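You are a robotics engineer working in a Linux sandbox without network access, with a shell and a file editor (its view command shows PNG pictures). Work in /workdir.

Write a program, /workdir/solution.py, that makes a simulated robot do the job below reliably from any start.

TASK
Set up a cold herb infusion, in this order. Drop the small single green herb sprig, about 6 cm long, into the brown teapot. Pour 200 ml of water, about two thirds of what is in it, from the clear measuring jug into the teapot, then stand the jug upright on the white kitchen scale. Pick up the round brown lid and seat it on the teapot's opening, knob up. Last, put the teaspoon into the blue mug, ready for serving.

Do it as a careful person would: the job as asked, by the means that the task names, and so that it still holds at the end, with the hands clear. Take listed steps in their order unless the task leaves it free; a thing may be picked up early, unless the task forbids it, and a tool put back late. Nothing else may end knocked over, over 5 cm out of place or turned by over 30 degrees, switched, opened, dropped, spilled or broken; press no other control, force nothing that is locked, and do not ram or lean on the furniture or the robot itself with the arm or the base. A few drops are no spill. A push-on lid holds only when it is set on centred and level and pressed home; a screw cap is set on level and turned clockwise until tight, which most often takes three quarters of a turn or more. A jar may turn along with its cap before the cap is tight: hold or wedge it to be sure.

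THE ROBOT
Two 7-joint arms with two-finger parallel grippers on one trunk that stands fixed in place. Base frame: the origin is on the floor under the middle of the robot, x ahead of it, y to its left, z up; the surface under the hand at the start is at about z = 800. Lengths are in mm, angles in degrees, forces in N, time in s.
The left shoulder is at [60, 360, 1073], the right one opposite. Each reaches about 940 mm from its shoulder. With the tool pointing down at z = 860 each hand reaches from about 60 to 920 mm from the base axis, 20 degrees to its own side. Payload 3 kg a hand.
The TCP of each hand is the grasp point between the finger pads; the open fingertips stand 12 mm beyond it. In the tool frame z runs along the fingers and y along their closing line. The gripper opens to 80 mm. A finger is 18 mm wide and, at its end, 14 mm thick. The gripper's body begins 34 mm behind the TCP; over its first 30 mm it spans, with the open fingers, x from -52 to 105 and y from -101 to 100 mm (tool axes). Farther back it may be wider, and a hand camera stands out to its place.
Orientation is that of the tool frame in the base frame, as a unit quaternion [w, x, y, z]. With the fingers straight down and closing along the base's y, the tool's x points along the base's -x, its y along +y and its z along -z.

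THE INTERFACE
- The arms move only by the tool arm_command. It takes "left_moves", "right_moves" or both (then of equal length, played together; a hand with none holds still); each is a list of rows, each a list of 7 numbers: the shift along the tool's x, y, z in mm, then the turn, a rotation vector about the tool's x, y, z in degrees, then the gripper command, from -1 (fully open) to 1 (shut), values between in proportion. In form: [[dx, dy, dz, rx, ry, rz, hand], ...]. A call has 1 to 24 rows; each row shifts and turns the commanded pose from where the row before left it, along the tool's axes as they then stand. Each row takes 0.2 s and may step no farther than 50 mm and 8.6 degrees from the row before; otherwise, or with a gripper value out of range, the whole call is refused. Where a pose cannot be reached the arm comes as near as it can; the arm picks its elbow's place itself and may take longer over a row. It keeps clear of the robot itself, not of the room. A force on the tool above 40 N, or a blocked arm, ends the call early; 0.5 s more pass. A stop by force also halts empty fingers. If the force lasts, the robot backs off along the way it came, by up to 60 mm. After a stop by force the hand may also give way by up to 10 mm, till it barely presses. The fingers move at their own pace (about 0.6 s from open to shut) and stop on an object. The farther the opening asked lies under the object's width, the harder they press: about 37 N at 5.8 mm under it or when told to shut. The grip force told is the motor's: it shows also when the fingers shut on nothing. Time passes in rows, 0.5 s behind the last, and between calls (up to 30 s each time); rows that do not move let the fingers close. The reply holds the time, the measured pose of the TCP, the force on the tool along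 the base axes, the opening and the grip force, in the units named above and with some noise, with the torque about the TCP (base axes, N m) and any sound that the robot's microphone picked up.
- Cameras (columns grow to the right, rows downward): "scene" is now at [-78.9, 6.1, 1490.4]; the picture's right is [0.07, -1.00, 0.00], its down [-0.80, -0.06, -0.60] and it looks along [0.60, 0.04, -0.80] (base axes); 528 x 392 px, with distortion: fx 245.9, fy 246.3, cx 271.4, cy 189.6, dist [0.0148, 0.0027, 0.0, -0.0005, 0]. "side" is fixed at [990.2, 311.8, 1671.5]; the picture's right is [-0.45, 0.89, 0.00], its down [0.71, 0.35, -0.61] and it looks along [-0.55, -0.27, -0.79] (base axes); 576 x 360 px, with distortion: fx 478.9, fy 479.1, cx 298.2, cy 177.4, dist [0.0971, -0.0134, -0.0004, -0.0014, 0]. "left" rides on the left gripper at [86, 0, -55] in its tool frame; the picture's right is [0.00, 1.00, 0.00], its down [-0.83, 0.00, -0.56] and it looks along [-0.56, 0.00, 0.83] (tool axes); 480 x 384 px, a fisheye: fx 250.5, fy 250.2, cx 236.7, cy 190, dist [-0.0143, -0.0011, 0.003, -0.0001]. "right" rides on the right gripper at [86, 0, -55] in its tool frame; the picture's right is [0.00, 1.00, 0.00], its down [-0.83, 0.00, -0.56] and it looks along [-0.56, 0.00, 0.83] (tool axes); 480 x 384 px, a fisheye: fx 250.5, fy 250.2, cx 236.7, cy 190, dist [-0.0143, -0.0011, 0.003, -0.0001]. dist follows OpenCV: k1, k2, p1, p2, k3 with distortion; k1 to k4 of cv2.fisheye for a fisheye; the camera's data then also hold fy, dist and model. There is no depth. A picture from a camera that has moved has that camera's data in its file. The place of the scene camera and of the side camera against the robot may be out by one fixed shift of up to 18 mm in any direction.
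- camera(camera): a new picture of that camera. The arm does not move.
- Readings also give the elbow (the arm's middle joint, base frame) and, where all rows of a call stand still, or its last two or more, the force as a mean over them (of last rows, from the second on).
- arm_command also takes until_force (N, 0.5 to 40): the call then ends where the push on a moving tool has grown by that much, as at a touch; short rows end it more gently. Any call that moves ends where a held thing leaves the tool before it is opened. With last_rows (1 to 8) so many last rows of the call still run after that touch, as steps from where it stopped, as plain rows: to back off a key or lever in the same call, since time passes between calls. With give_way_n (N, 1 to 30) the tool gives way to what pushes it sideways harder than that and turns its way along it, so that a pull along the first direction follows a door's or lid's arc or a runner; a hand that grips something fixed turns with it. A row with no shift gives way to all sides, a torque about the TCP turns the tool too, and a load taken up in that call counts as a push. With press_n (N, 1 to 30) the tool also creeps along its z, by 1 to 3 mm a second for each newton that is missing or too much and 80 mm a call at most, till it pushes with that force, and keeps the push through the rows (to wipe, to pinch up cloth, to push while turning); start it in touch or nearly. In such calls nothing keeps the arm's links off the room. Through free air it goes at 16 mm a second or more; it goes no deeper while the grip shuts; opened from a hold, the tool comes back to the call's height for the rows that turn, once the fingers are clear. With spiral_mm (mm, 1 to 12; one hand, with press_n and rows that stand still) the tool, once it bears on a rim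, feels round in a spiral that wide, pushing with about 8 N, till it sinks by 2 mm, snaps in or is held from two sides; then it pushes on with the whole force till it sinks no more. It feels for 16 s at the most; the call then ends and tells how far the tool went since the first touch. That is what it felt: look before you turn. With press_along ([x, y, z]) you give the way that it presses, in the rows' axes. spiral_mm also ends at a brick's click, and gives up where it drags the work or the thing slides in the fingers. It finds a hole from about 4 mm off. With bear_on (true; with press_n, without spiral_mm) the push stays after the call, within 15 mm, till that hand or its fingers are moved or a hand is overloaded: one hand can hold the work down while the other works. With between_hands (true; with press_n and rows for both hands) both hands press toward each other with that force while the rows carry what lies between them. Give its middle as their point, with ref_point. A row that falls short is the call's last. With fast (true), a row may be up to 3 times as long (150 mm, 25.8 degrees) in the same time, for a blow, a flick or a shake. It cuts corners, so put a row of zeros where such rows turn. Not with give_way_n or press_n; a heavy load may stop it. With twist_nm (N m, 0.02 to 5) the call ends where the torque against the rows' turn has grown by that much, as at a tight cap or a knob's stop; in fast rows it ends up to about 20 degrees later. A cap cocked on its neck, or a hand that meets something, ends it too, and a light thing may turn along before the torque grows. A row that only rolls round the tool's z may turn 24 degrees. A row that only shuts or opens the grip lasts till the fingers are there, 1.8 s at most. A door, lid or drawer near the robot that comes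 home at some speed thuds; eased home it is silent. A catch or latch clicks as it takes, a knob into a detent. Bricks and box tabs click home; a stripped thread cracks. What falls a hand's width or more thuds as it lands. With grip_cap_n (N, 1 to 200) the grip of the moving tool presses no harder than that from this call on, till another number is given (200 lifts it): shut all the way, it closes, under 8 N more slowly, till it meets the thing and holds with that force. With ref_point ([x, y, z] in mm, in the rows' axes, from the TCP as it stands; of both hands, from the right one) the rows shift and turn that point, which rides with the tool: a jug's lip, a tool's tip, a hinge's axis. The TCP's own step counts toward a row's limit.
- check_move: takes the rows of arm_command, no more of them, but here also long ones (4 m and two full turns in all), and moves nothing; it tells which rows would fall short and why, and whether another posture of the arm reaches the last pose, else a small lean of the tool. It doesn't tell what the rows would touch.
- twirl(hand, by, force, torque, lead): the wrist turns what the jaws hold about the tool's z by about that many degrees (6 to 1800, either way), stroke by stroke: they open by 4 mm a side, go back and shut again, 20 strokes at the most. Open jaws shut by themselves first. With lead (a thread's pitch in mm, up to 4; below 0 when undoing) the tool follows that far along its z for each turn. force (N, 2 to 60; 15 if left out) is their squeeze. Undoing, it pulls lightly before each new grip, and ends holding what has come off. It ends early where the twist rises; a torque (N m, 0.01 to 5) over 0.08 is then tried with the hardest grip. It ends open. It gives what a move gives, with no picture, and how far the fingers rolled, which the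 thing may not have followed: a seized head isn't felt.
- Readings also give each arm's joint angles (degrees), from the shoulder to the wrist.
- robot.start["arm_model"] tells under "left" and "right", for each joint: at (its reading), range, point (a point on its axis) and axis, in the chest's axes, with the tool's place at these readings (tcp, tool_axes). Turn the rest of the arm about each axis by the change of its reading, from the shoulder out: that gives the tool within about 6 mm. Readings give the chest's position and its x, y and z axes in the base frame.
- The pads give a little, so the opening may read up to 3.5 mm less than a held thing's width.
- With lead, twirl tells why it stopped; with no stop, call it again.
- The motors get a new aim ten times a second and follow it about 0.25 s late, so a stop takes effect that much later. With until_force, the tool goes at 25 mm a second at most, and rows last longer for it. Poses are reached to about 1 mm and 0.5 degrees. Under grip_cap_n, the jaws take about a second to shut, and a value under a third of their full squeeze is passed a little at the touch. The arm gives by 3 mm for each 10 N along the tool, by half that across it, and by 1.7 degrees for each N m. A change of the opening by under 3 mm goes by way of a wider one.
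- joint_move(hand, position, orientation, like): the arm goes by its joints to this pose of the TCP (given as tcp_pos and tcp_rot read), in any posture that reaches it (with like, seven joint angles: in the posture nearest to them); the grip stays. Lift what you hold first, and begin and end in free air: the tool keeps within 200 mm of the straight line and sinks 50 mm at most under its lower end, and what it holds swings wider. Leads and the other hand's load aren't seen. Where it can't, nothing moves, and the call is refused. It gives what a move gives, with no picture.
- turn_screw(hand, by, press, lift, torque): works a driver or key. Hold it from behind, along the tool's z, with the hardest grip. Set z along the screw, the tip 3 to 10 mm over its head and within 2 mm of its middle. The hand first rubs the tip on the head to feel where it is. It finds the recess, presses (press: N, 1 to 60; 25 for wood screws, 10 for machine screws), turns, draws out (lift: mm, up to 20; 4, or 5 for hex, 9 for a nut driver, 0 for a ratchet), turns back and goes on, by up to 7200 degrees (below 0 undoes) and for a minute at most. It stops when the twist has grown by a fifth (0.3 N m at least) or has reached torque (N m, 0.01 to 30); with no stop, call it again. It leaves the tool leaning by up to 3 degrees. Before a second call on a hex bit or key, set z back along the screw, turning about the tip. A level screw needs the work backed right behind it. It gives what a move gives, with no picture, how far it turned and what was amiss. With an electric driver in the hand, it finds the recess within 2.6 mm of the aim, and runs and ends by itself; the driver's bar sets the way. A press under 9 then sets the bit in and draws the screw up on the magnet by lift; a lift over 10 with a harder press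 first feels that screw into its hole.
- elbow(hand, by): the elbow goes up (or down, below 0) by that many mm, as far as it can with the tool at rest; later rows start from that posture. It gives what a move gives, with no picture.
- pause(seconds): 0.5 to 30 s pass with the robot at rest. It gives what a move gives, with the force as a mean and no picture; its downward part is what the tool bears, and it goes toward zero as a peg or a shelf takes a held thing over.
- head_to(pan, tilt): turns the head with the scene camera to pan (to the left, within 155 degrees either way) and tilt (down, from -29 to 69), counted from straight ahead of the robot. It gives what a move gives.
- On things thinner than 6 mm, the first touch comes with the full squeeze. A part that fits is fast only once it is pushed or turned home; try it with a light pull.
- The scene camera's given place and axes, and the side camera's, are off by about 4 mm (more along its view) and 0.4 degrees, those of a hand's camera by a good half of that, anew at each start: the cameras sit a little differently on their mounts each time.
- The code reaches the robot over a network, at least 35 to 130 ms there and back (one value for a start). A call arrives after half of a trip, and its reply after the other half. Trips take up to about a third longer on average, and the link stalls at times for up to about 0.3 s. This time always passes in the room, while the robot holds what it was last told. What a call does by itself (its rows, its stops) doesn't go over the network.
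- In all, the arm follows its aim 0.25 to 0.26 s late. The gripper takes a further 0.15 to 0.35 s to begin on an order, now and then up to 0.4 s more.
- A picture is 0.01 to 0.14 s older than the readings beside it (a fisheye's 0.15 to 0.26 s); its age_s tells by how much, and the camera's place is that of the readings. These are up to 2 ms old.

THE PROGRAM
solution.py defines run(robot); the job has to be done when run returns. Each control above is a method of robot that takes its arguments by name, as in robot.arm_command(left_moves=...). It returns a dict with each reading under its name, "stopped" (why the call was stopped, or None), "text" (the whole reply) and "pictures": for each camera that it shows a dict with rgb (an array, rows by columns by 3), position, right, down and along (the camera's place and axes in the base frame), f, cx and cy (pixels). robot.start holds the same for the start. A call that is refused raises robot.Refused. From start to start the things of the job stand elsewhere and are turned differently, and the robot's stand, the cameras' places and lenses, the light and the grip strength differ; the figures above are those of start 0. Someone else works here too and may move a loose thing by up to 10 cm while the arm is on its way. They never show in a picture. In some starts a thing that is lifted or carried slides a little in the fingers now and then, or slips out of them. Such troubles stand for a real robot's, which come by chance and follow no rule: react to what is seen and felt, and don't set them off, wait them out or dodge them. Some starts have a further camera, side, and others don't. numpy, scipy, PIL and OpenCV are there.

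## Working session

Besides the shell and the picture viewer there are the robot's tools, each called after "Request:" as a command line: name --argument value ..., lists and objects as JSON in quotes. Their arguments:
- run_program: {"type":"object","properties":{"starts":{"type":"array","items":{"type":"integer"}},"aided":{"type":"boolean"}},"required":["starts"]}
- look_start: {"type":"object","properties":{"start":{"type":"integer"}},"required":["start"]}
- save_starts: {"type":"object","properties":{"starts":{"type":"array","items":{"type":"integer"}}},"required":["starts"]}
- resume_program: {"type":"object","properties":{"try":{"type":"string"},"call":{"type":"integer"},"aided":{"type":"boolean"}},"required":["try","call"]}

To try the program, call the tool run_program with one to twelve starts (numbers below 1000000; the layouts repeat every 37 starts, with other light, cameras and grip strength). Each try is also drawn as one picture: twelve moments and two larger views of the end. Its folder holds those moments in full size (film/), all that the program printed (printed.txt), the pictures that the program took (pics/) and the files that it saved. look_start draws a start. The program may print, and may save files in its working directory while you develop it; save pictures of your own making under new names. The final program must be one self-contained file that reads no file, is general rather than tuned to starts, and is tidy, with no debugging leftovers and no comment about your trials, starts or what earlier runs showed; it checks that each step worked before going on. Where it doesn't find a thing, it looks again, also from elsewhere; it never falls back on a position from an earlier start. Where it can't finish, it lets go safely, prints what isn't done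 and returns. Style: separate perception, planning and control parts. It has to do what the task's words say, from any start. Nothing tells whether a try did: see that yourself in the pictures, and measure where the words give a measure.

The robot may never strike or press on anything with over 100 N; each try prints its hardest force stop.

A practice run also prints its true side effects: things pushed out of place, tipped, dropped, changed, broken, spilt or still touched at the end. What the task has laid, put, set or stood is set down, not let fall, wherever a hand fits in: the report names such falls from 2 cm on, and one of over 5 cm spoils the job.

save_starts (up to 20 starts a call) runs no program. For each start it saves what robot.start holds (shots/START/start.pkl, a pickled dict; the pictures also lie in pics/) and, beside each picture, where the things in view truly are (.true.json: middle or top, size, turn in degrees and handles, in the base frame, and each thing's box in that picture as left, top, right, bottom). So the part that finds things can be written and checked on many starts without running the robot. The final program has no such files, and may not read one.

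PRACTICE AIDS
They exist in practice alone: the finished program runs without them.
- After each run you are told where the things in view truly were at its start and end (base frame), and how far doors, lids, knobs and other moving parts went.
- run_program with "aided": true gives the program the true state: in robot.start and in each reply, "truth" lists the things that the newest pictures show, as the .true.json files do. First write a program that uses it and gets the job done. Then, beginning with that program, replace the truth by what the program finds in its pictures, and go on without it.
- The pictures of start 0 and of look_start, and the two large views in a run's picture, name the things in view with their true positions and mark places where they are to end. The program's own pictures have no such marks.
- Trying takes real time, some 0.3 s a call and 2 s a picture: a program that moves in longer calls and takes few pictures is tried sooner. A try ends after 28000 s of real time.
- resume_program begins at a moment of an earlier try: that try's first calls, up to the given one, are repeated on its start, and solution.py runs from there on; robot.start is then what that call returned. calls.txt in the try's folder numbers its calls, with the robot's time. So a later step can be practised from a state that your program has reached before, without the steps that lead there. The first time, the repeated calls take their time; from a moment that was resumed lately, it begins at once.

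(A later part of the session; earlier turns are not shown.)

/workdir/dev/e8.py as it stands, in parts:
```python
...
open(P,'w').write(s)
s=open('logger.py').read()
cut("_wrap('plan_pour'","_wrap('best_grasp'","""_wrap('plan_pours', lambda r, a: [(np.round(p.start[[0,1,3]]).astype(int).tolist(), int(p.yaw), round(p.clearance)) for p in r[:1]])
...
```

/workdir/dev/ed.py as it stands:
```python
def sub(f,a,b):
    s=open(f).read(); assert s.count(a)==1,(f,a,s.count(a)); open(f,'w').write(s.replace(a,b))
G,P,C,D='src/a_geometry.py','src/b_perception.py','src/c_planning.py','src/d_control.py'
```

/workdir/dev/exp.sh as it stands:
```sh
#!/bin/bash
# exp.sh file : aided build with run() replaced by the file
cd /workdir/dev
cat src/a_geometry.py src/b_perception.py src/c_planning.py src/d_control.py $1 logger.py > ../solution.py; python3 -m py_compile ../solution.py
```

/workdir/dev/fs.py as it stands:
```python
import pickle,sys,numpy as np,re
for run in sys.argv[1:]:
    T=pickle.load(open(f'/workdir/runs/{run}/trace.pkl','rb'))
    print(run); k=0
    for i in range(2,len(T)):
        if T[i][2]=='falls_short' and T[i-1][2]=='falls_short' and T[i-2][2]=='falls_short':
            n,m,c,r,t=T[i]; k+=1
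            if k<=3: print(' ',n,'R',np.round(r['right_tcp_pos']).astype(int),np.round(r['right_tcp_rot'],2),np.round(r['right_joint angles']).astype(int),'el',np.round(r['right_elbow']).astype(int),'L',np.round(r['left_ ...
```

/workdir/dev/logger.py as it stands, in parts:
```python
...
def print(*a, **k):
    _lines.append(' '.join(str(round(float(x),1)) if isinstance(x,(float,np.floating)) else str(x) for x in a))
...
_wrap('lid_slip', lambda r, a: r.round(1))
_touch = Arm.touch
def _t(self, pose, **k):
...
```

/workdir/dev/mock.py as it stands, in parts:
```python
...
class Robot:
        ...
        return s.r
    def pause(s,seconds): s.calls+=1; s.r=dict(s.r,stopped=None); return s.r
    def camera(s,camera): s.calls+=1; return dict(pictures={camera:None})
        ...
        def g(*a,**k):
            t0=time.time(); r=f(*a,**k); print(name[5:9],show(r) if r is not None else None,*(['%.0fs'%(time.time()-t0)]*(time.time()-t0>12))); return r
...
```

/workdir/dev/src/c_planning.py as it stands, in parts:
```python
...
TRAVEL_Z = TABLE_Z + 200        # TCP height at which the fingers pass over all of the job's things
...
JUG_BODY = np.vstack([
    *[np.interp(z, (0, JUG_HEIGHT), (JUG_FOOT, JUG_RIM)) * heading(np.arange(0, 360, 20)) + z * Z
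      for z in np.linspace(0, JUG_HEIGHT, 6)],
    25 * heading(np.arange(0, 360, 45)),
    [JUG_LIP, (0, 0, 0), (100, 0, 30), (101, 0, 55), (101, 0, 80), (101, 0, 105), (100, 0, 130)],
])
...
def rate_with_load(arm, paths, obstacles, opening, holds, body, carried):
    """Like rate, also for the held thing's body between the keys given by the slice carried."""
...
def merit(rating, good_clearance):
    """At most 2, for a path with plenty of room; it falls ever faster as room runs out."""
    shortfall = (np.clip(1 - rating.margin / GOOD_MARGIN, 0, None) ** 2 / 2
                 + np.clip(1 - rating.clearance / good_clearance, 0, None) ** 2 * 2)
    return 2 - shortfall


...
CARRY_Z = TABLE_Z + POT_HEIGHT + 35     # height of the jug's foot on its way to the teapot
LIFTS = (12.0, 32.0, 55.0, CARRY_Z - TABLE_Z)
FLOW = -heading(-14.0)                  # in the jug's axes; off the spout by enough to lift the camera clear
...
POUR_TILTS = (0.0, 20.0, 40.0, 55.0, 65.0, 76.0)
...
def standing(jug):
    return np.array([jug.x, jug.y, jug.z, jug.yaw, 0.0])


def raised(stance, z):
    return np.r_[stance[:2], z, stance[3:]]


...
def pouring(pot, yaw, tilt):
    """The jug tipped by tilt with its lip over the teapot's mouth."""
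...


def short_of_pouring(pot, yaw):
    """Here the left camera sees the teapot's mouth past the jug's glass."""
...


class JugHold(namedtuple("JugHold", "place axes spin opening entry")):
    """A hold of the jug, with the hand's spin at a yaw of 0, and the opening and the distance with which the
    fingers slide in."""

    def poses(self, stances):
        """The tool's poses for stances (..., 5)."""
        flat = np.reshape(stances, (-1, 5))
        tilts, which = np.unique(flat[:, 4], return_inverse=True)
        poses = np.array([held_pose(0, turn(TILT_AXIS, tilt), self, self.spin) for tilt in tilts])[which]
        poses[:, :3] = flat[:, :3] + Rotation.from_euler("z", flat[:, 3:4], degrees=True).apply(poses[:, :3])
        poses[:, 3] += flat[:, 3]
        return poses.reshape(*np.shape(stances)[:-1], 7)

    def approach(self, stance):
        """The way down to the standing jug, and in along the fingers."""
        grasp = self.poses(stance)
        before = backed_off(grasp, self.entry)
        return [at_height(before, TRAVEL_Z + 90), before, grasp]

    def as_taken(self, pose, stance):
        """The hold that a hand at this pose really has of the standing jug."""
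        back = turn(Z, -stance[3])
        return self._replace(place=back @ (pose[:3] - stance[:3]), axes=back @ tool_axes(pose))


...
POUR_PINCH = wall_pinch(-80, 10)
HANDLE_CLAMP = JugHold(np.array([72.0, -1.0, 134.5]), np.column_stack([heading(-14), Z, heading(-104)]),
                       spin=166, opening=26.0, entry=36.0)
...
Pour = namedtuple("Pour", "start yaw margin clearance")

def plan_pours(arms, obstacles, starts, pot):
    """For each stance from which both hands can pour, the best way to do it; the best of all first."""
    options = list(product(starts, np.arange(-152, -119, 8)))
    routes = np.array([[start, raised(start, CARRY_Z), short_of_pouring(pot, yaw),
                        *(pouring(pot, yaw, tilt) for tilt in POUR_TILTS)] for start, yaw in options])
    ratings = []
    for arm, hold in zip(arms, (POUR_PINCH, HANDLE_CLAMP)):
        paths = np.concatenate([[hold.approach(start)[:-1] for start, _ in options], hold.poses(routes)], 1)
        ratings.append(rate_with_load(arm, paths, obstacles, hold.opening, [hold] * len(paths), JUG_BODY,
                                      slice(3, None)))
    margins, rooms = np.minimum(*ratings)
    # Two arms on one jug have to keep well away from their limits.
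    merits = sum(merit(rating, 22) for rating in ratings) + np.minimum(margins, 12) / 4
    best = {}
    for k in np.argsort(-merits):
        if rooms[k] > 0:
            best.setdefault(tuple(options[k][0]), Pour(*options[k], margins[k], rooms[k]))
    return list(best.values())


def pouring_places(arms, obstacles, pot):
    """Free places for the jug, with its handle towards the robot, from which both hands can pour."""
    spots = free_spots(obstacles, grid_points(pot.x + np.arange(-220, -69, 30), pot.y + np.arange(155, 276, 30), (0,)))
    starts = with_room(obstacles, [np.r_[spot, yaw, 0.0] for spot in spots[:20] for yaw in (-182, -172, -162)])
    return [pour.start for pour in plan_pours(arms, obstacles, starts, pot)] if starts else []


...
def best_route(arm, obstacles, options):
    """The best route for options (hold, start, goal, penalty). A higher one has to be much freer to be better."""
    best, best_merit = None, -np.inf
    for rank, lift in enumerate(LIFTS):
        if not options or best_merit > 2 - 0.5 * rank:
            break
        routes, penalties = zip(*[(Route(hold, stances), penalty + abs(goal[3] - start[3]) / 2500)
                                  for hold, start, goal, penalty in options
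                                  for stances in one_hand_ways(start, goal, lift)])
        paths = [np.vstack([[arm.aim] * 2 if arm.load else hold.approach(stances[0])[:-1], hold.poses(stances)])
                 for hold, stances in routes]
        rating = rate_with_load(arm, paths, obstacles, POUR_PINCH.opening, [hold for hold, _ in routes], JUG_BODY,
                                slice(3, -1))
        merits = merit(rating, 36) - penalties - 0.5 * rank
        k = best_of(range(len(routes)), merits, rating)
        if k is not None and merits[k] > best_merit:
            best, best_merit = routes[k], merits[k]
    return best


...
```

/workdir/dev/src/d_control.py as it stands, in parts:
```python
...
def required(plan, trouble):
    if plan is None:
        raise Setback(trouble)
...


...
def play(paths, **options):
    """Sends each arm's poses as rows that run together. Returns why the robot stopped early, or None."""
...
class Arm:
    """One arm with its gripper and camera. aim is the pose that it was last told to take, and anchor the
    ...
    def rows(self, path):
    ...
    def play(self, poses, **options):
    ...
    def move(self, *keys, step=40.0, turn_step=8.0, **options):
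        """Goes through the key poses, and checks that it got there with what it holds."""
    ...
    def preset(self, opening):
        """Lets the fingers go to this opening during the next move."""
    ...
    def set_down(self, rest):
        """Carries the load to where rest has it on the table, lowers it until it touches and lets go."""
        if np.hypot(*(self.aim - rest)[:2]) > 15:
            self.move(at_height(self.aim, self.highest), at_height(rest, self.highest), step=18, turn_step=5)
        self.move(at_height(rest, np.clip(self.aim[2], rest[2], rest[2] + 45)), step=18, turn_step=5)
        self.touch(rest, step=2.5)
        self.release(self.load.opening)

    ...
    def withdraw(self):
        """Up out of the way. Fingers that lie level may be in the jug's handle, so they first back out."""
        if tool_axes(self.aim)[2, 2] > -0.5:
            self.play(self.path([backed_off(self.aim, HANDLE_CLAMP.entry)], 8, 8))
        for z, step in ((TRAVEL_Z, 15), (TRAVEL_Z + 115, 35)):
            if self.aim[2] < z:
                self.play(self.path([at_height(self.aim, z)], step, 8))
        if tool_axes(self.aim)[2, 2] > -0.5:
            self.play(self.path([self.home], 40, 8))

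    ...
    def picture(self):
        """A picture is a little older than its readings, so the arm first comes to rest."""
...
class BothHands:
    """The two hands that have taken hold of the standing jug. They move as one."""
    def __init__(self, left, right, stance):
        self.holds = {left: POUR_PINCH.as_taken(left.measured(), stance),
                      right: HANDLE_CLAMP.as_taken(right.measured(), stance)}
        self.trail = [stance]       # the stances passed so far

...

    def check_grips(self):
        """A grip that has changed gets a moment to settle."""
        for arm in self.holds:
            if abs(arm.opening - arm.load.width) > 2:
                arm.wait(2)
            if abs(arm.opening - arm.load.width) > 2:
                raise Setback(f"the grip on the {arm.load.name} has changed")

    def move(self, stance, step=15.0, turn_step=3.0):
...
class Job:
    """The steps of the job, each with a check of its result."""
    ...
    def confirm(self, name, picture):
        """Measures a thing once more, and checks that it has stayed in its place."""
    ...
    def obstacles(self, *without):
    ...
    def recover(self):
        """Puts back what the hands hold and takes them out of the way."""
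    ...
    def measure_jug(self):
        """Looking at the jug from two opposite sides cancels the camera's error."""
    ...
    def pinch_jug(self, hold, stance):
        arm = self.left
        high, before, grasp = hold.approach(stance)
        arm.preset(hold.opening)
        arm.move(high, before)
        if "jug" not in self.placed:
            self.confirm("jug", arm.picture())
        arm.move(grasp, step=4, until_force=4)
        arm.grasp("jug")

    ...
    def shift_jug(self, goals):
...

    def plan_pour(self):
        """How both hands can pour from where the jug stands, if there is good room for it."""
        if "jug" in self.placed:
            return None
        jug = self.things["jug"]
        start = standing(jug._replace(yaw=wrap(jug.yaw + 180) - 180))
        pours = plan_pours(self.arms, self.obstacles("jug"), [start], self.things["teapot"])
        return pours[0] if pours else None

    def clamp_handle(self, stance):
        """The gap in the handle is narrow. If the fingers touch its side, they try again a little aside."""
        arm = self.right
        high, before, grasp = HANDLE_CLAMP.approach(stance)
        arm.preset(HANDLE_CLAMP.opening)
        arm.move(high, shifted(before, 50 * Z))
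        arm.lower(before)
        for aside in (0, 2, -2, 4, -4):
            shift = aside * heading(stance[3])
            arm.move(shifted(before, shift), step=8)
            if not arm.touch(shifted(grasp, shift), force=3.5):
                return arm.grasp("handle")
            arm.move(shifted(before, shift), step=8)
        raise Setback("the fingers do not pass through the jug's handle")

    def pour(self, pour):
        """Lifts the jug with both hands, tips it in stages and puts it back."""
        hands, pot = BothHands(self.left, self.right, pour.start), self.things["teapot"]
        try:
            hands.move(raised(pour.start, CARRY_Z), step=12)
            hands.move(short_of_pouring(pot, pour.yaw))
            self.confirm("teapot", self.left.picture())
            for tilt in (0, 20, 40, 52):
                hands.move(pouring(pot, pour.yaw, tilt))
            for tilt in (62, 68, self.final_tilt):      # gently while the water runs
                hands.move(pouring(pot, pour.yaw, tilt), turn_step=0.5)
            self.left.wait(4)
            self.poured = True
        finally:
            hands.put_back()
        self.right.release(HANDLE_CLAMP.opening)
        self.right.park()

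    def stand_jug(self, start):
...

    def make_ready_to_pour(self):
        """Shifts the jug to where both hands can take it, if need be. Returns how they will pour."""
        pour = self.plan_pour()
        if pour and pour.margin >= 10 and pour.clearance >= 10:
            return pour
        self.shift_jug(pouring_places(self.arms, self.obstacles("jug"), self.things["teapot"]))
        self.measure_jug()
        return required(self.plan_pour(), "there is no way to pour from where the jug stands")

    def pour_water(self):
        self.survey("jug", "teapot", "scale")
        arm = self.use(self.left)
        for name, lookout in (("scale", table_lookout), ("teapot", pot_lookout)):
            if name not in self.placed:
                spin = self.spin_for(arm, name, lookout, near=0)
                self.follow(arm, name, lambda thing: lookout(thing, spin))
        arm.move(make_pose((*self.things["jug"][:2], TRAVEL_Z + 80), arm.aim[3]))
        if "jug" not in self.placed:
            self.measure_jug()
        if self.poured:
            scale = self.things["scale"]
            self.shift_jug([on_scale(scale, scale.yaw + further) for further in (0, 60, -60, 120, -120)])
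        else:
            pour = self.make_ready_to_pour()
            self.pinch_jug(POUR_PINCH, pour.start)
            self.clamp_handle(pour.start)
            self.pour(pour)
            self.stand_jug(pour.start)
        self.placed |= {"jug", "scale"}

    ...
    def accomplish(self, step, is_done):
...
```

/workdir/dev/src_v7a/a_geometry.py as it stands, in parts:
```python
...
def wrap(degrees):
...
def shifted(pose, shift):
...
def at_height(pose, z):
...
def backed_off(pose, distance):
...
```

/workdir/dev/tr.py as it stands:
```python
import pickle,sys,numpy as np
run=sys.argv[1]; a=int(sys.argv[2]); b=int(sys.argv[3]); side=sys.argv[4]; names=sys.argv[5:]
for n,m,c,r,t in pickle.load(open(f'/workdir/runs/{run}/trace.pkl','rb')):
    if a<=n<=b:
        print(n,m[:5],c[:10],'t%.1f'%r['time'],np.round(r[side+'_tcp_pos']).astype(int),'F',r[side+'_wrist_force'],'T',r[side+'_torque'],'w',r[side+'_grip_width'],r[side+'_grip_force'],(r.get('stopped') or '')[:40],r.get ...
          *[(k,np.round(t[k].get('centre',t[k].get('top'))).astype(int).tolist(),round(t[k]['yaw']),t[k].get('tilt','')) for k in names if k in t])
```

```bash
cd /workdir/dev; cat > pr.py <<'E'
import pickle,sys,numpy as np
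# two-handed phases of runs
for run in sys.argv[1:]:
    T=pickle.load(open(f'/workdir/runs/{run}/trace.pkl','rb')); print(run)
    for n,m,c,r,t in T:
        if r['left_grip_width']<8 and r['right_grip_width']<20 and r['left_grip_force']+r['right_grip_force']>5 and 'jug' in t:
            j=t['jug']; print(' ',n,m[:3],'%.0f'%r['time'],'w',r['left_grip_width'],r['right_grip_width'],'g',round(r['left_grip_force']),'tilt',j.get('tilt'),'z',round(j['centre'][2]),'F',*np.round(r['left_wrist_force']).astype(int),'/',*np.round(r['right_wrist_force']).astype(int),'T',round(np.linalg.norm(r['left_torque']),2),round(np.linalg.norm(r['right_torque']),2),r.get('heard',''),(r['stopped'] or '')[:30])
E
python3 pr.py 035_start14 035_start16; grep -n -B6 "row 12" ../runs/035_start101/out.txt | cut -c1-150; python3 - <<'E'
import pickle,numpy as np
T=pickle.load(open('/workdir/runs/035_start101/trace.pkl','rb'))
for i,(n,m,c,r,t) in enumerate(T):
    if 'row 12' in (r.get('stopped') or '') and n>200: print(n)
for run in ('035_start16','035_start101','035_start108'):
  T=pickle.load(open(f'/workdir/runs/{run}/trace.pkl','rb'))
  for n,m,c,r,t in T[:70]:
    for k,v in r.items():
        if 'reach' in k and m=='arm_command': print(run,n,k[:5],v,r[k.split()[0]+'_tcp_pos'],r[k.split()[0]+'_joint angles'])
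E
```

```text
035_start14
  480 arm 919 w 2.8 10.1 g 35 tilt 0 z 872 F -1 0 0 / 0 0 0 T 0.06 0.04  
  481 arm 922 w 2.8 10.1 g 34 tilt 1 z 1024 F 0 2 1 / 0 -1 -6 T 0.08 0.36  
  482 arm 925 w 2.8 10.3 g 35 tilt 1 z 1025 F 1 4 0 / -2 -4 -4 T 0.07 0.45  
  483 pau 926 w 2.8 10.3 g 35 tilt 1 z 1025 F 1 4 0 / -1 -4 -5 T 0.1 0.46  
  485 arm 929 w 2.8 10.2 g 35 tilt 1 z 1025 F 4 1 0 / -3 0 -4 T 0.26 0.53  
  486 arm 931 w 2.8 10.2 g 35 tilt 20 z 1013 F 3 1 0 / -3 -1 -4 T 0.35 0.59  
  487 arm 933 w 2.8 10.1 g 35 tilt 40 z 998 F 5 2 0 / -6 -2 -4 T 0.29 0.46  
  488 arm 935 w 2.8 10.1 g 35 tilt 52 z 992 F 4 2 0 / -5 -1 -3 T 0.51 0.55  
  489 arm 939 w 2.8 10.1 g 35 tilt 62 z 994 F 4 2 0 / -5 -2 -6 T 0.44 0.48  
  490 arm 943 w 2.8 10.1 g 35 tilt 68 z 999 F 5 2 0 / -6 -2 -3 T 0.5 0.6  
  491 arm 946 w 2.8 10.0 g 35 tilt 74 z 1005 F 5 2 1 / -6 -2 -4 T 0.38 0.49  
  492 pau 950 w 2.8 10.0 g 35 tilt 74 z 1005 F 6 3 2 / -5 -3 -5 T 0.39 0.53  
  493 arm 956 w 2.8 10.1 g 34 tilt 6 z 1024 F 4 3 1 / -4 -1 -4 T 0.34 0.46  
  494 arm 961 w 2.8 9.8 g 34 tilt 1 z 969 F 2 -1 4 / -2 2 -5 T 0.25 0.48  
  495 arm 963 w 2.8 9.8 g 35 tilt 1 z 886 F 1 0 3 / -2 1 -4 T 0.23 0.38  
  496 arm 965 w 2.8 9.8 g 35 tilt 1 z 873 F 1 0 8 / -2 -2 0 T 0.2 0.32  
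035_start16
  327 arm 619 w 3.1 10.5 g 28 tilt 0 z 873 F 0 -1 0 / 0 0 0 T 0.16 0.38  
  328 arm 622 w 3.1 10.4 g 28 tilt 0 z 1027 F -2 -3 2 / 2 4 -7 T 0.12 0.4  
  329 arm 625 w 3.1 10.4 g 27 tilt 0 z 1027 F -4 0 -1 / 4 1 -3 T 0.24 0.34  
  330 pau 626 w 3.1 10.4 g 28 tilt 0 z 1027 F -3 -2 -1 / 4 2 -4 T 0.19 0.26  
  332 arm 629 w 3.1 10.4 g 28 tilt 0 z 1028 F -3 0 -1 / 2 1 -3 T 0.32 0.31  
  333 arm 631 w 3.1 10.4 g 28 tilt 20 z 1016 F -4 2 0 / 4 -1 -4 T 0.41 0.24  
  334 arm 633 w 3.1 10.4 g 28 tilt 39 z 1000 F -3 2 0 / 3 -1 -4 T 0.37 0.15  
  335 arm 635 w 3.1 10.4 g 28 tilt 51 z 994 F -4 2 0 / 3 -2 -4 T 0.44 0.11  
  336 arm 639 w 3.1 10.4 g 28 tilt 61 z 995 F -3 3 0 / 3 -2 -4 T 0.43 0.03  
  337 arm 642 w 3.1 10.4 g 28 tilt 67 z 1000 F -2 1 0 / 1 -1 -4 T 0.33 0.06  
  338 arm 645 w 3.1 9.9 g 28 tilt 72 z 1005 F -3 2 0 / 2 -2 -4 T 0.34 0.09  
  339 pau 650 w 3.1 9.9 g 28 tilt 72 z 1005 F -2 1 0 / 3 -2 -3 T 0.36 0.09  
  340 arm 656 w 3.1 9.9 g 28 tilt 5 z 1026 F -2 3 1 / 3 -3 -3 T 0.46 0.16  
  341 arm 661 w 3.1 9.9 g 28 tilt 1 z 986 F -1 0 3 / 2 0 -7 T 0.42 0.21  
  342 arm 663 w 3.1 9.9 g 28 tilt 1 z 888 F 1 2 3 / -1 -3 -5 T 0.32 0.23  
  343 arm 665 w 3.1 9.9 g 28 tilt 1 z 874 F -2 2 5 / 1 -2 -8 T 0.42 0.29  
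26-Setback: the right arm stopped (it falls short of its pose).
27-# touch set_down False 0.0
28-# plan_pours [([629, 208, -184], -128, 21, 8)]
29-# plan_pours [([541, 297, -162], -128, 18, 8)]
30-# best_route az-110 spin-200 lift12 [[629, 208, 176], [541, 297, 198], [541, 297, 198]]
31-# grasp jug 4.6 21.0
32:Setback: the left arm stopped (stopped in row 12 (left hand): the force on the tool changed by as much as was asked; the commanded pose now lies on
263
035_start16 54 left  row 3 (row 3: the arm is stretched; short by 12.0 mm and 0.0 degrees) [699.5, -62.0, 1102.7] [28.9, 55.5, 14.7, 28.7, -11.9, 96.7, 21.1]
035_start101 55 right row 2 (row 2: the arm is stretched; short by 11.0 mm and 0.0 degrees) [688.6, 99.2, 1071.5] [31.0, 60.1, 19.5, 25.6, -17.0, 95.2, -65.7]
035_start108 47 left  row 3 (row 3: the arm is stretched; short by 32.0 mm and 0.0 degrees) [720.8, -44.8, 1081.3] [28.6, 56.2, 9.3, 30.4, -7.9, 93.5, -26.8]
```

```bash
cd /workdir/dev; python3 tr.py 035_start101 259 270 left jug | cut -c1-220; grep -n "route\|pours" ../runs/035_start101/out.txt
```

```text
260 arm_c play t485.7 [652 258 915] F [-0.6, -0.3, -0.9] T [-0.02, 0.0, 0.01] w 33.8 0.1   ('jug', [615, 209, 872], 176, 0)
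261 arm_c play t487.3 [652 258 914] F [1.9, 0.5, -0.1] T [0.07, 0.0, 0.02] w 4.6 21.0   ('jug', [615, 208, 873], 176, 0)
262 arm_c play t488.2 [652 259 926] F [0.3, -0.8, -4.5] T [0.23, -0.1, -0.01] w 4.6 21.1   ('jug', [614, 210, 884], 176, 0)
263 arm_c play t493.4 [572 329 926] F [0.3, 0.4, -0.2] T [-0.01, 0.02, 0.03] w 9.6 0.1 stopped in row 12 (left hand): the force  ('jug', [550, 273, 872], -170, 0)
264 joint go_home t495.5 [572 329 926] F [0.6, -0.1, 0.7] T [0.09, -0.03, -0.01] w 4.3 20.3   ('jug', [549, 270, 872], -170, 0)
265 arm_c play t497.5 [652 259 926] F [-1.6, 2.0, 2.9] T [-0.02, -0.08, -0.07] w 4.3 21.3   ('jug', [614, 210, 873], 174, 0)
266 arm_c play t498.2 [652 258 926] F [-2.0, 3.2, 3.2] T [-0.01, -0.09, -0.04] w 4.3 21.1   ('jug', [614, 209, 873], 174, 0)
267 arm_c play t499.2 [653 258 926] F [0.2, 1.5, 1.8] T [-0.03, -0.12, -0.05] w 4.3 21.0 stopped in row 2 (left hand): the force   ('jug', [614, 209, 873], 174, 0)
268 arm_c play t500.8 [653 258 926] F [0.1, 0.7, 0.0] T [-0.02, 0.02, 0.0] w 34.5 0.1   ('jug', [614, 209, 872], 174, 0)
269 arm_c play t502.4 [ 652  259 1000] F [0.7, 0.0, 0.4] T [0.0, 0.06, 0.0] w 34.5 0.2   ('jug', [614, 209, 872], 174, 0)
270 arm_c play t503.7 [ 652  257 1116] F [0.2, 0.6, 0.0] T [0.01, 0.0, -0.01] w 34.5 0.0   ('jug', [614, 209, 872], 174, 0)
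10:# plan_pours []
11:# plan_pours [([540, 297, -162], -128, 18, 8)]
12:# best_route az-110 spin-20 lift12 [[668, 220, -9], [540, 297, -162], [540, 297, -162]]
15:# plan_pours [([540, 298, -162], -128, 19, 8)]
19:# plan_pours [([539, 297, -164], -128, 17, 5)]
20:# plan_pours [([631, 207, -182], -128, 24, 8)]
21:# best_route az-110 spin-200 lift12 [[539, 297, 196], [631, 207, 178], [631, 207, 178]]
24:# plan_pours [([631, 207, -183], -128, 23, 8)]
28:# plan_pours [([629, 208, -184], -128, 21, 8)]
29:# plan_pours [([541, 297, -162], -128, 18, 8)]
30:# best_route az-110 spin-200 lift12 [[629, 208, 176], [541, 297, 198], [541, 297, 198]]
34:# plan_pours [([629, 207, -186], -128, 19, 4)]
35:# plan_pours [([511, 267, -182], -128, 10, 16)]
36:# best_route az-110 spin-200 lift12 [[629, 207, 174], [511, 267, 178], [511, 267, 178]]
39:# plan_pours [([511, 268, -183], -128, 8, 18)]
43:# plan_pours [([510, 268, -185], -128, 4, 24)]
44:# plan_pours [([630, 207, -182], -128, 24, 8)]
45:# best_route az-110 spin-200 lift12 [[510, 268, 175], [630, 207, 178], [630, 207, 178]]
48:# plan_pours [([631, 207, -182], -128, 23, 8)]
52:# plan_pours [([631, 207, -184], -128, 22, 8)]
53:# plan_pours [([511, 267, -182], -128, 10, 16)]
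54:# best_route az-110 spin-200 lift12 [[631, 207, 176], [511, 267, 178], [511, 267, 178]]
57:# plan_pours [([510, 267, -185], -128, 6, 22)]
61:# plan_pours [([508, 267, -186], -128, 3, 25)]
62:# plan_pours [([631, 297, -182], -128, 22, 8)]
63:# best_route az-110 spin-200 lift12 [[508, 267, 174], [631, 207, 178], [631, 207, 178]]
66:# plan_pours [([631, 208, -182], -128, 24, 8)]
70:# plan_pours [([630, 208, -183], -128, 23, 8)]
71:# plan_pours [([571, 267, -172], -136, 24, 8)]
72:# best_route az-110 spin-200 lift12 [[630, 208, 177], [571, 267, 188], [571, 267, 188]]
75:# plan_pours [([570, 268, -173], -128, 24, 8)]
```

View /workdir/runs/035_start101/film.png

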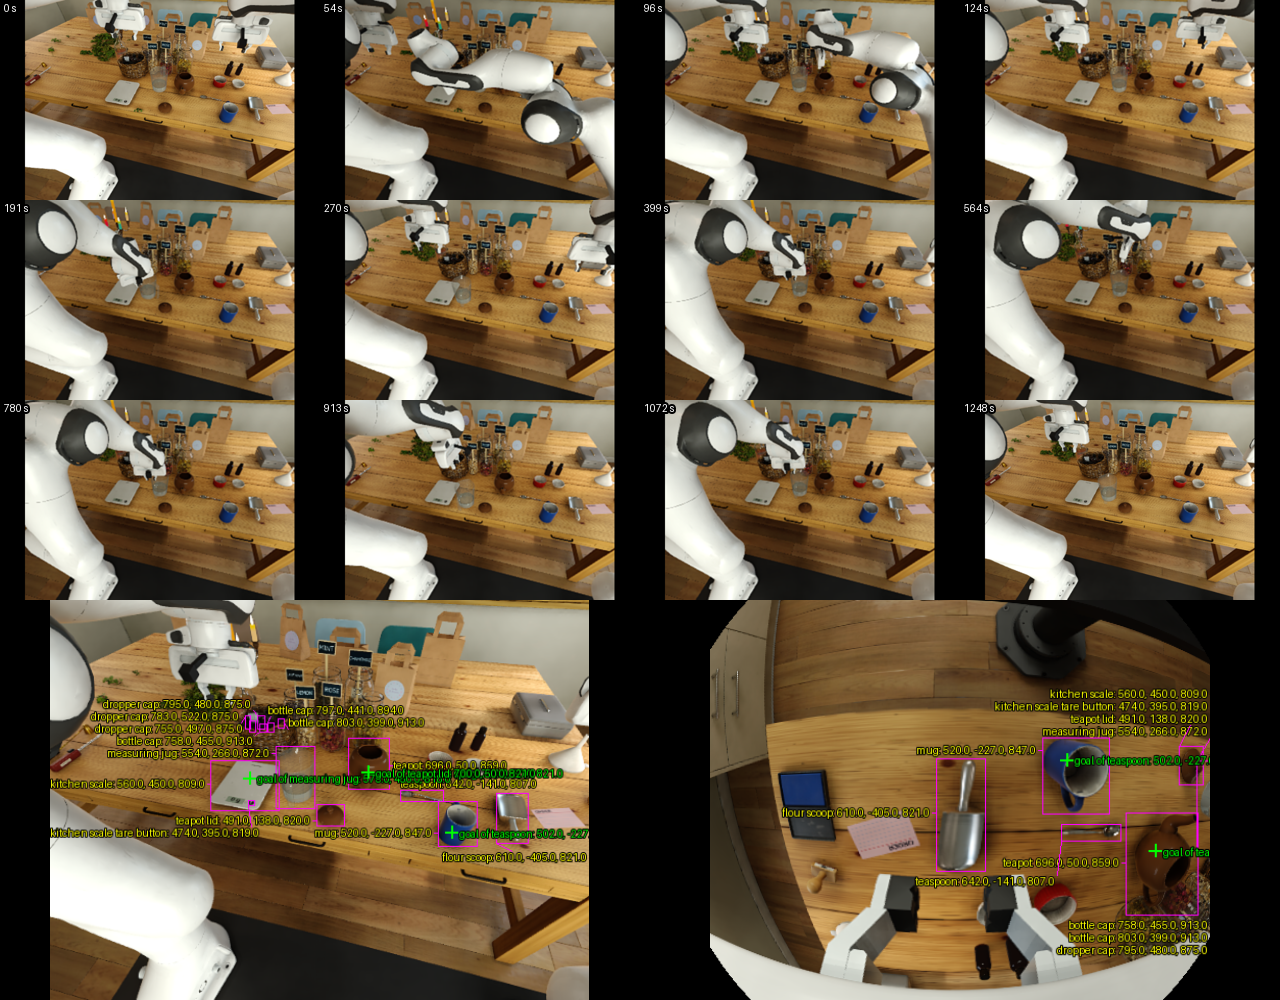

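```bash
cd /workdir/dev
python3 - <<'E'
from ed import *
sub(C,'''        """The way down to the standing jug, and in along the fingers."""
        grasp = self.poses(stance)
        before = backed_off(grasp, self.entry)
        return [at_height(before, TRAVEL_Z + 90), before, grasp]
''','''        """The way to the standing jug: down at a distance from the other arm's wrist, and in along the fingers."""
        grasp = self.poses(stance)
        away = backed_off(grasp, WRIST_ROOM)
        return [at_height(away, TRAVEL_Z + 90), at_height(away, TRAVEL_Z), backed_off(grasp, self.entry), grasp]
''')
sub(C,'''LIFTS = (12.0''','''WRIST_ROOM = 120.0
LIFTS = (12.0''')
sub(C,'''class JugHold(''','''def pouring_way(start, pot, yaw):
    return np.array([start, raised(start, CARRY_Z), short_of_pouring(pot, yaw),
                     *(pouring(pot, yaw, tilt) for tilt in POUR_TILTS)])


class JugHold(''')
s=open(C).read()
a=s.index('def plan_pours'); b=s.index('def pouring_places')
s=s[:a]+'''def plan_pours(arms, obstacles, starts, pot):
    """The ways in which both hands can pour from any of the stances, the best first."""
    options = list(product(starts, np.arange(-152, -119, 8)))
    if not options:
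        return []
    ways = np.array([pouring_way(start, pot, yaw) for start, yaw in options])
    ratings = []
    for arm, hold in zip(arms, (POUR_PINCH, HANDLE_CLAMP)):
        paths = np.concatenate([[hold.approach(start)[:-1] for start, _ in options], hold.poses(ways)], 1)
        ratings.append(rate_with_load(arm, paths, obstacles, hold.opening, [hold] * len(paths), JUG_BODY,
                                      slice(4, None)))
    margins, rooms = np.minimum(*ratings)
    # Two arms on one jug have to keep well away from their limits.
    merits = sum(merit(rating, 22) for rating in ratings) + np.minimum(margins, 12) / 4
    return [Pour(*options[k], margins[k], rooms[k]) for k in np.argsort(-merits) if rooms[k] > 0]


'''+s[b:]
open(C,'w').write(s)
sub(C,'''    return [pour.start for pour in plan_pours(arms, obstacles, starts, pot)] if starts else []
''','''    return list({tuple(pour.start): pour.start for pour in plan_pours(arms, obstacles, starts, pot)}.values())
''')
sub(C,'''[[arm.aim] * 2 if arm.load''','''[[arm.aim] * 3 if arm.load''')
sub(C,'''slice(3, -1))''','''slice(4, -1))''')

sub(D,'''            self.move(at_height(self.aim, self.highest), at_height(rest, self.highest), step=18, turn_step=5)
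''','''            high = self.highest + 15        # it may hang lower in the fingers by now
            self.move(at_height(self.aim, high), at_height(rest, high), step=18, turn_step=5)
''')
sub(D,'''            self.play(self.path([backed_off(self.aim, HANDLE_CLAMP.entry)], 8, 8))
''','''            away = at_height(backed_off(self.aim, WRIST_ROOM), max(self.aim[2], TRAVEL_Z))
            self.play(self.path([backed_off(self.aim, HANDLE_CLAMP.entry), away], 8, 8))
''')
sub(D,'''    def check_grips(self):''','''    def can_follow(self, way):
        """Asks the robot whether both arms get through the stances without meeting each other."""
        path = np.vstack([np.linspace(start, end, 4)[1:] for start, end in zip(way, way[1:])])
        moves = {arm.side + "_moves": arm.rows(np.vstack([arm.anchor, hold.poses(path)]))
                 for arm, hold in self.holds.items()}
        return not any("fall short" in key for key in self.robot.check_move(**moves))

    def check_grips(self):''')
sub(D,'''        self.holds = {left: POUR''','''        self.robot = left.robot
        self.holds = {left: POUR''')
sub(D,'''        high, before, grasp = hold.approach(stance)
        arm.preset(hold.opening)
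        arm.move(high, before)
''','''        *way, grasp = hold.approach(stance)
        arm.preset(hold.opening)
        arm.move(*way)
''')
sub(D,'''        high, before, grasp = HANDLE_CLAMP.approach(stance)
        arm.preset(HANDLE_CLAMP.opening)
        arm.move(high, shifted(before, 50 * Z))
''','''        *way, before, grasp = HANDLE_CLAMP.approach(stance)
        arm.preset(HANDLE_CLAMP.opening)
        arm.move(*way)
''')
sub(D,'''    def plan_pour(self):
        """How both hands can pour from where the jug stands, if there is good room for it."""
        if "jug" in self.placed:
            return None
        jug = self.things["jug"]
        start = standing(jug._replace(yaw=wrap(jug.yaw + 180) - 180))
        pours = plan_pours(self.arms, self.obstacles("jug"), [start], self.things["teapot"])
        return pours[0] if pours else None
''','''    def pours_from_here(self):
        jug = self.things["jug"]
        starts = [] if "jug" in self.placed else [standing(jug._replace(yaw=wrap(jug.yaw + 180) - 180))]
        return plan_pours(self.arms, self.obstacles("jug"), starts, self.things["teapot"])

    def make_ready_to_pour(self):
        """Shifts the jug to where both hands can take it, if need be. Returns the ways to pour from there."""
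        pours = self.pours_from_here()
        if pours and pours[0].margin >= 10 and pours[0].clearance >= 8 and self.attempt < 3:
            return pours
        places = pouring_places(self.arms, self.obstacles("jug"), self.things["teapot"])
        self.shift_jug(places[min(self.attempt, len(places) // 2):])        # another place after each failure
        self.measure_jug()
        return required(self.pours_from_here() or None, "there is no way to pour from where the jug stands")
''')
s=open(D).read()
a=s.index('    def make_ready_to_pour(self):\n        """Shifts the jug to where both hands can take it, if need be. Returns how'); b=s.index('    def pour_water')
s=s[:a]+s[b:]
open(D,'w').write(s)
sub(D,'''    def pour(self, pour):
        """Lifts the jug with both hands, tips it in stages and puts it back."""
        hands, pot = BothHands(self.left, self.right, pour.start), self.things["teapot"]
        try:
            hands.move(raised(pour.start, CARRY_Z), step=12)
            hands.move(short_of_pouring(pot, pour.yaw))
            self.confirm("teapot", self.left.picture())
            for tilt in (0, 20, 40, 52):
                hands.move(pouring(pot, pour.yaw, tilt))
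            for tilt in (62, 68, self.final_tilt):      # gently while the water runs
                hands.move(pouring(pot, pour.yaw, tilt), turn_step=0.5)
''','''    def pour(self, start, yaws):
        """Lifts the jug with both hands, tips it in stages and puts it back."""
        hands, pot = BothHands(self.left, self.right, start), self.things["teapot"]
        yaw = required(next((yaw for yaw in yaws if hands.can_follow(pouring_way(start, pot, yaw))), None),
                       "the arms cannot take the jug to the teapot together")
        try:
            hands.move(raised(start, CARRY_Z), step=12)
            hands.move(short_of_pouring(pot, yaw))
            self.confirm("teapot", self.left.picture())
            for tilt in (0, 20, 40, 52):
                hands.move(pouring(pot, yaw, tilt))
            for tilt in (62, 68, self.final_tilt):      # gently while the water runs
                hands.move(pouring(pot, yaw, tilt), turn_step=0.5)
''')
sub(D,'''            pour = self.make_ready_to_pour()
            self.pinch_jug(POUR_PINCH, pour.start)
            self.clamp_handle(pour.start)
            self.pour(pour)
            self.stand_jug(pour.start)
''','''            pours = self.make_ready_to_pour()
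            start = pours[0].start
            self.pinch_jug(POUR_PINCH, start)
            self.clamp_handle(start)
            self.pour(start, [pour.yaw for pour in pours])
            self.stand_jug(start)
''')
sub('mock.py','''    def pause(s,seconds)''','''    def check_move(s,left_moves,right_moves): assert len(left_moves)==len(right_moves)<=24; return {}
    def pause(s,seconds)''')
sub('logger.py','''_touch = Arm.touch''','''_cf = BothHands.can_follow
def _c(self, way):
    r = _cf(self, way); print('# can_follow' if r else 'CANNOT follow', way[-1][3]); return r
BothHands.can_follow = _c
_touch = Arm.touch''')
E
awk 'length>120{print FILENAME": "FNR}' src/*; time W=200 python3 mock.py 0 9 11 15 20 21 27 29 30 33 34 36 32 | sed 's/|lid_.*//'
```

```text
 9/0 m17 spri 15|pour 5:-128,229,-187,-144,2,25|pour 240:-70,215,-182,-144,17,25|rout l12 t5|pour 5:-70,215,-182,-144,17,25|rout l30 t120
11/0 m18 spri 26|pour 5:-18,232,-190,-152,8,17|pour 190:-100,155,-172,-136,18,10|rout l12 t18|pour 5:-100,155,-172,-152,18,10|rout l30 t40
15/0 m11 spri 24|pour 4:-37,178,-193,-144,11,25|rout l30 t60
20/0 m13 spri 51|pour 4:-10,193,-192,-144,13,13|rout l30 t60
21/0 m10 spri 22|pour -|pour 160:-70,185,-172,-152,14,25|rout l12 t181|pour 5:-70,185,-172,-152,10,25|rout l30 t40
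27/0 m19 spri 41|pour -|pour 84:-100,185,-182,-128,19,8|rout l12 t187|pour 3:-100,185,-182,-128,19,8|rout l30 t60
29/0 m12 spri 28|pour -|pour 210:-100,215,-172,-120,15,23|rout l12 t171|pour 5:-100,215,-172,-144,12,23|rout l30 t40
30/0 m26 spri 40|pour -|pour 68:-70,155,-182,-136,23,10|rout l12 t-114|pour 4:-70,155,-182,-144,23,10|rout l30 t60
33/0 m16 spri 51|pour -|pour 225:-100,245,-172,-136,15,24|rout l12 t-85|pour 5:-100,245,-172,-144,16,24|rout l30 t40
34/0 m24 spri 26|pour -|pour 57:-70,185,-182,-128,24,22|rout l12 t140|pour 3:-70,185,-182,-128,24,22|rout l30 t60
36/0 m11 spri 30|pour -|pour 220:-100,215,-172,-128,15,23|rout l12 t113|pour 5:-100,215,-172,-144,12,23|rout l30 t40
32/0 m15 spri 36|pour 2:-34,160,-190,-128,15,16|rout l30 t60
real	1m47.688s
user	3m27.880s
sys	0m1.500s
```

```bash
cd /workdir/dev; cat > exp_water.py <<'E'

def run(robot):
    job = Job(robot)
    if int(robot.start['left_tcp_pos'][0] * 10) % 2: job.final_tilt = 71.5; print('LOW TILT')
    try:
        job.accomplish(job.pour_water, job.water_is_done)
    except Exception as why:
        print('ERR', __import__('traceback').format_exc()[-400:])
    job.recover()
TAIL = 900
E
python3 - <<'E'
import pickle
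for n in (22,29,101,107,21,36):
    import os
    f=f'/workdir/runs/035_start{n}/trace.pkl'
    if os.path.exists(f): print(n,int(pickle.load(open(f,'rb'))[0][3]['left_tcp_pos'][0]*10)%2)
E
./exp.sh exp_water.py
```

```text
22 0
29 1
101 1
107 1
```

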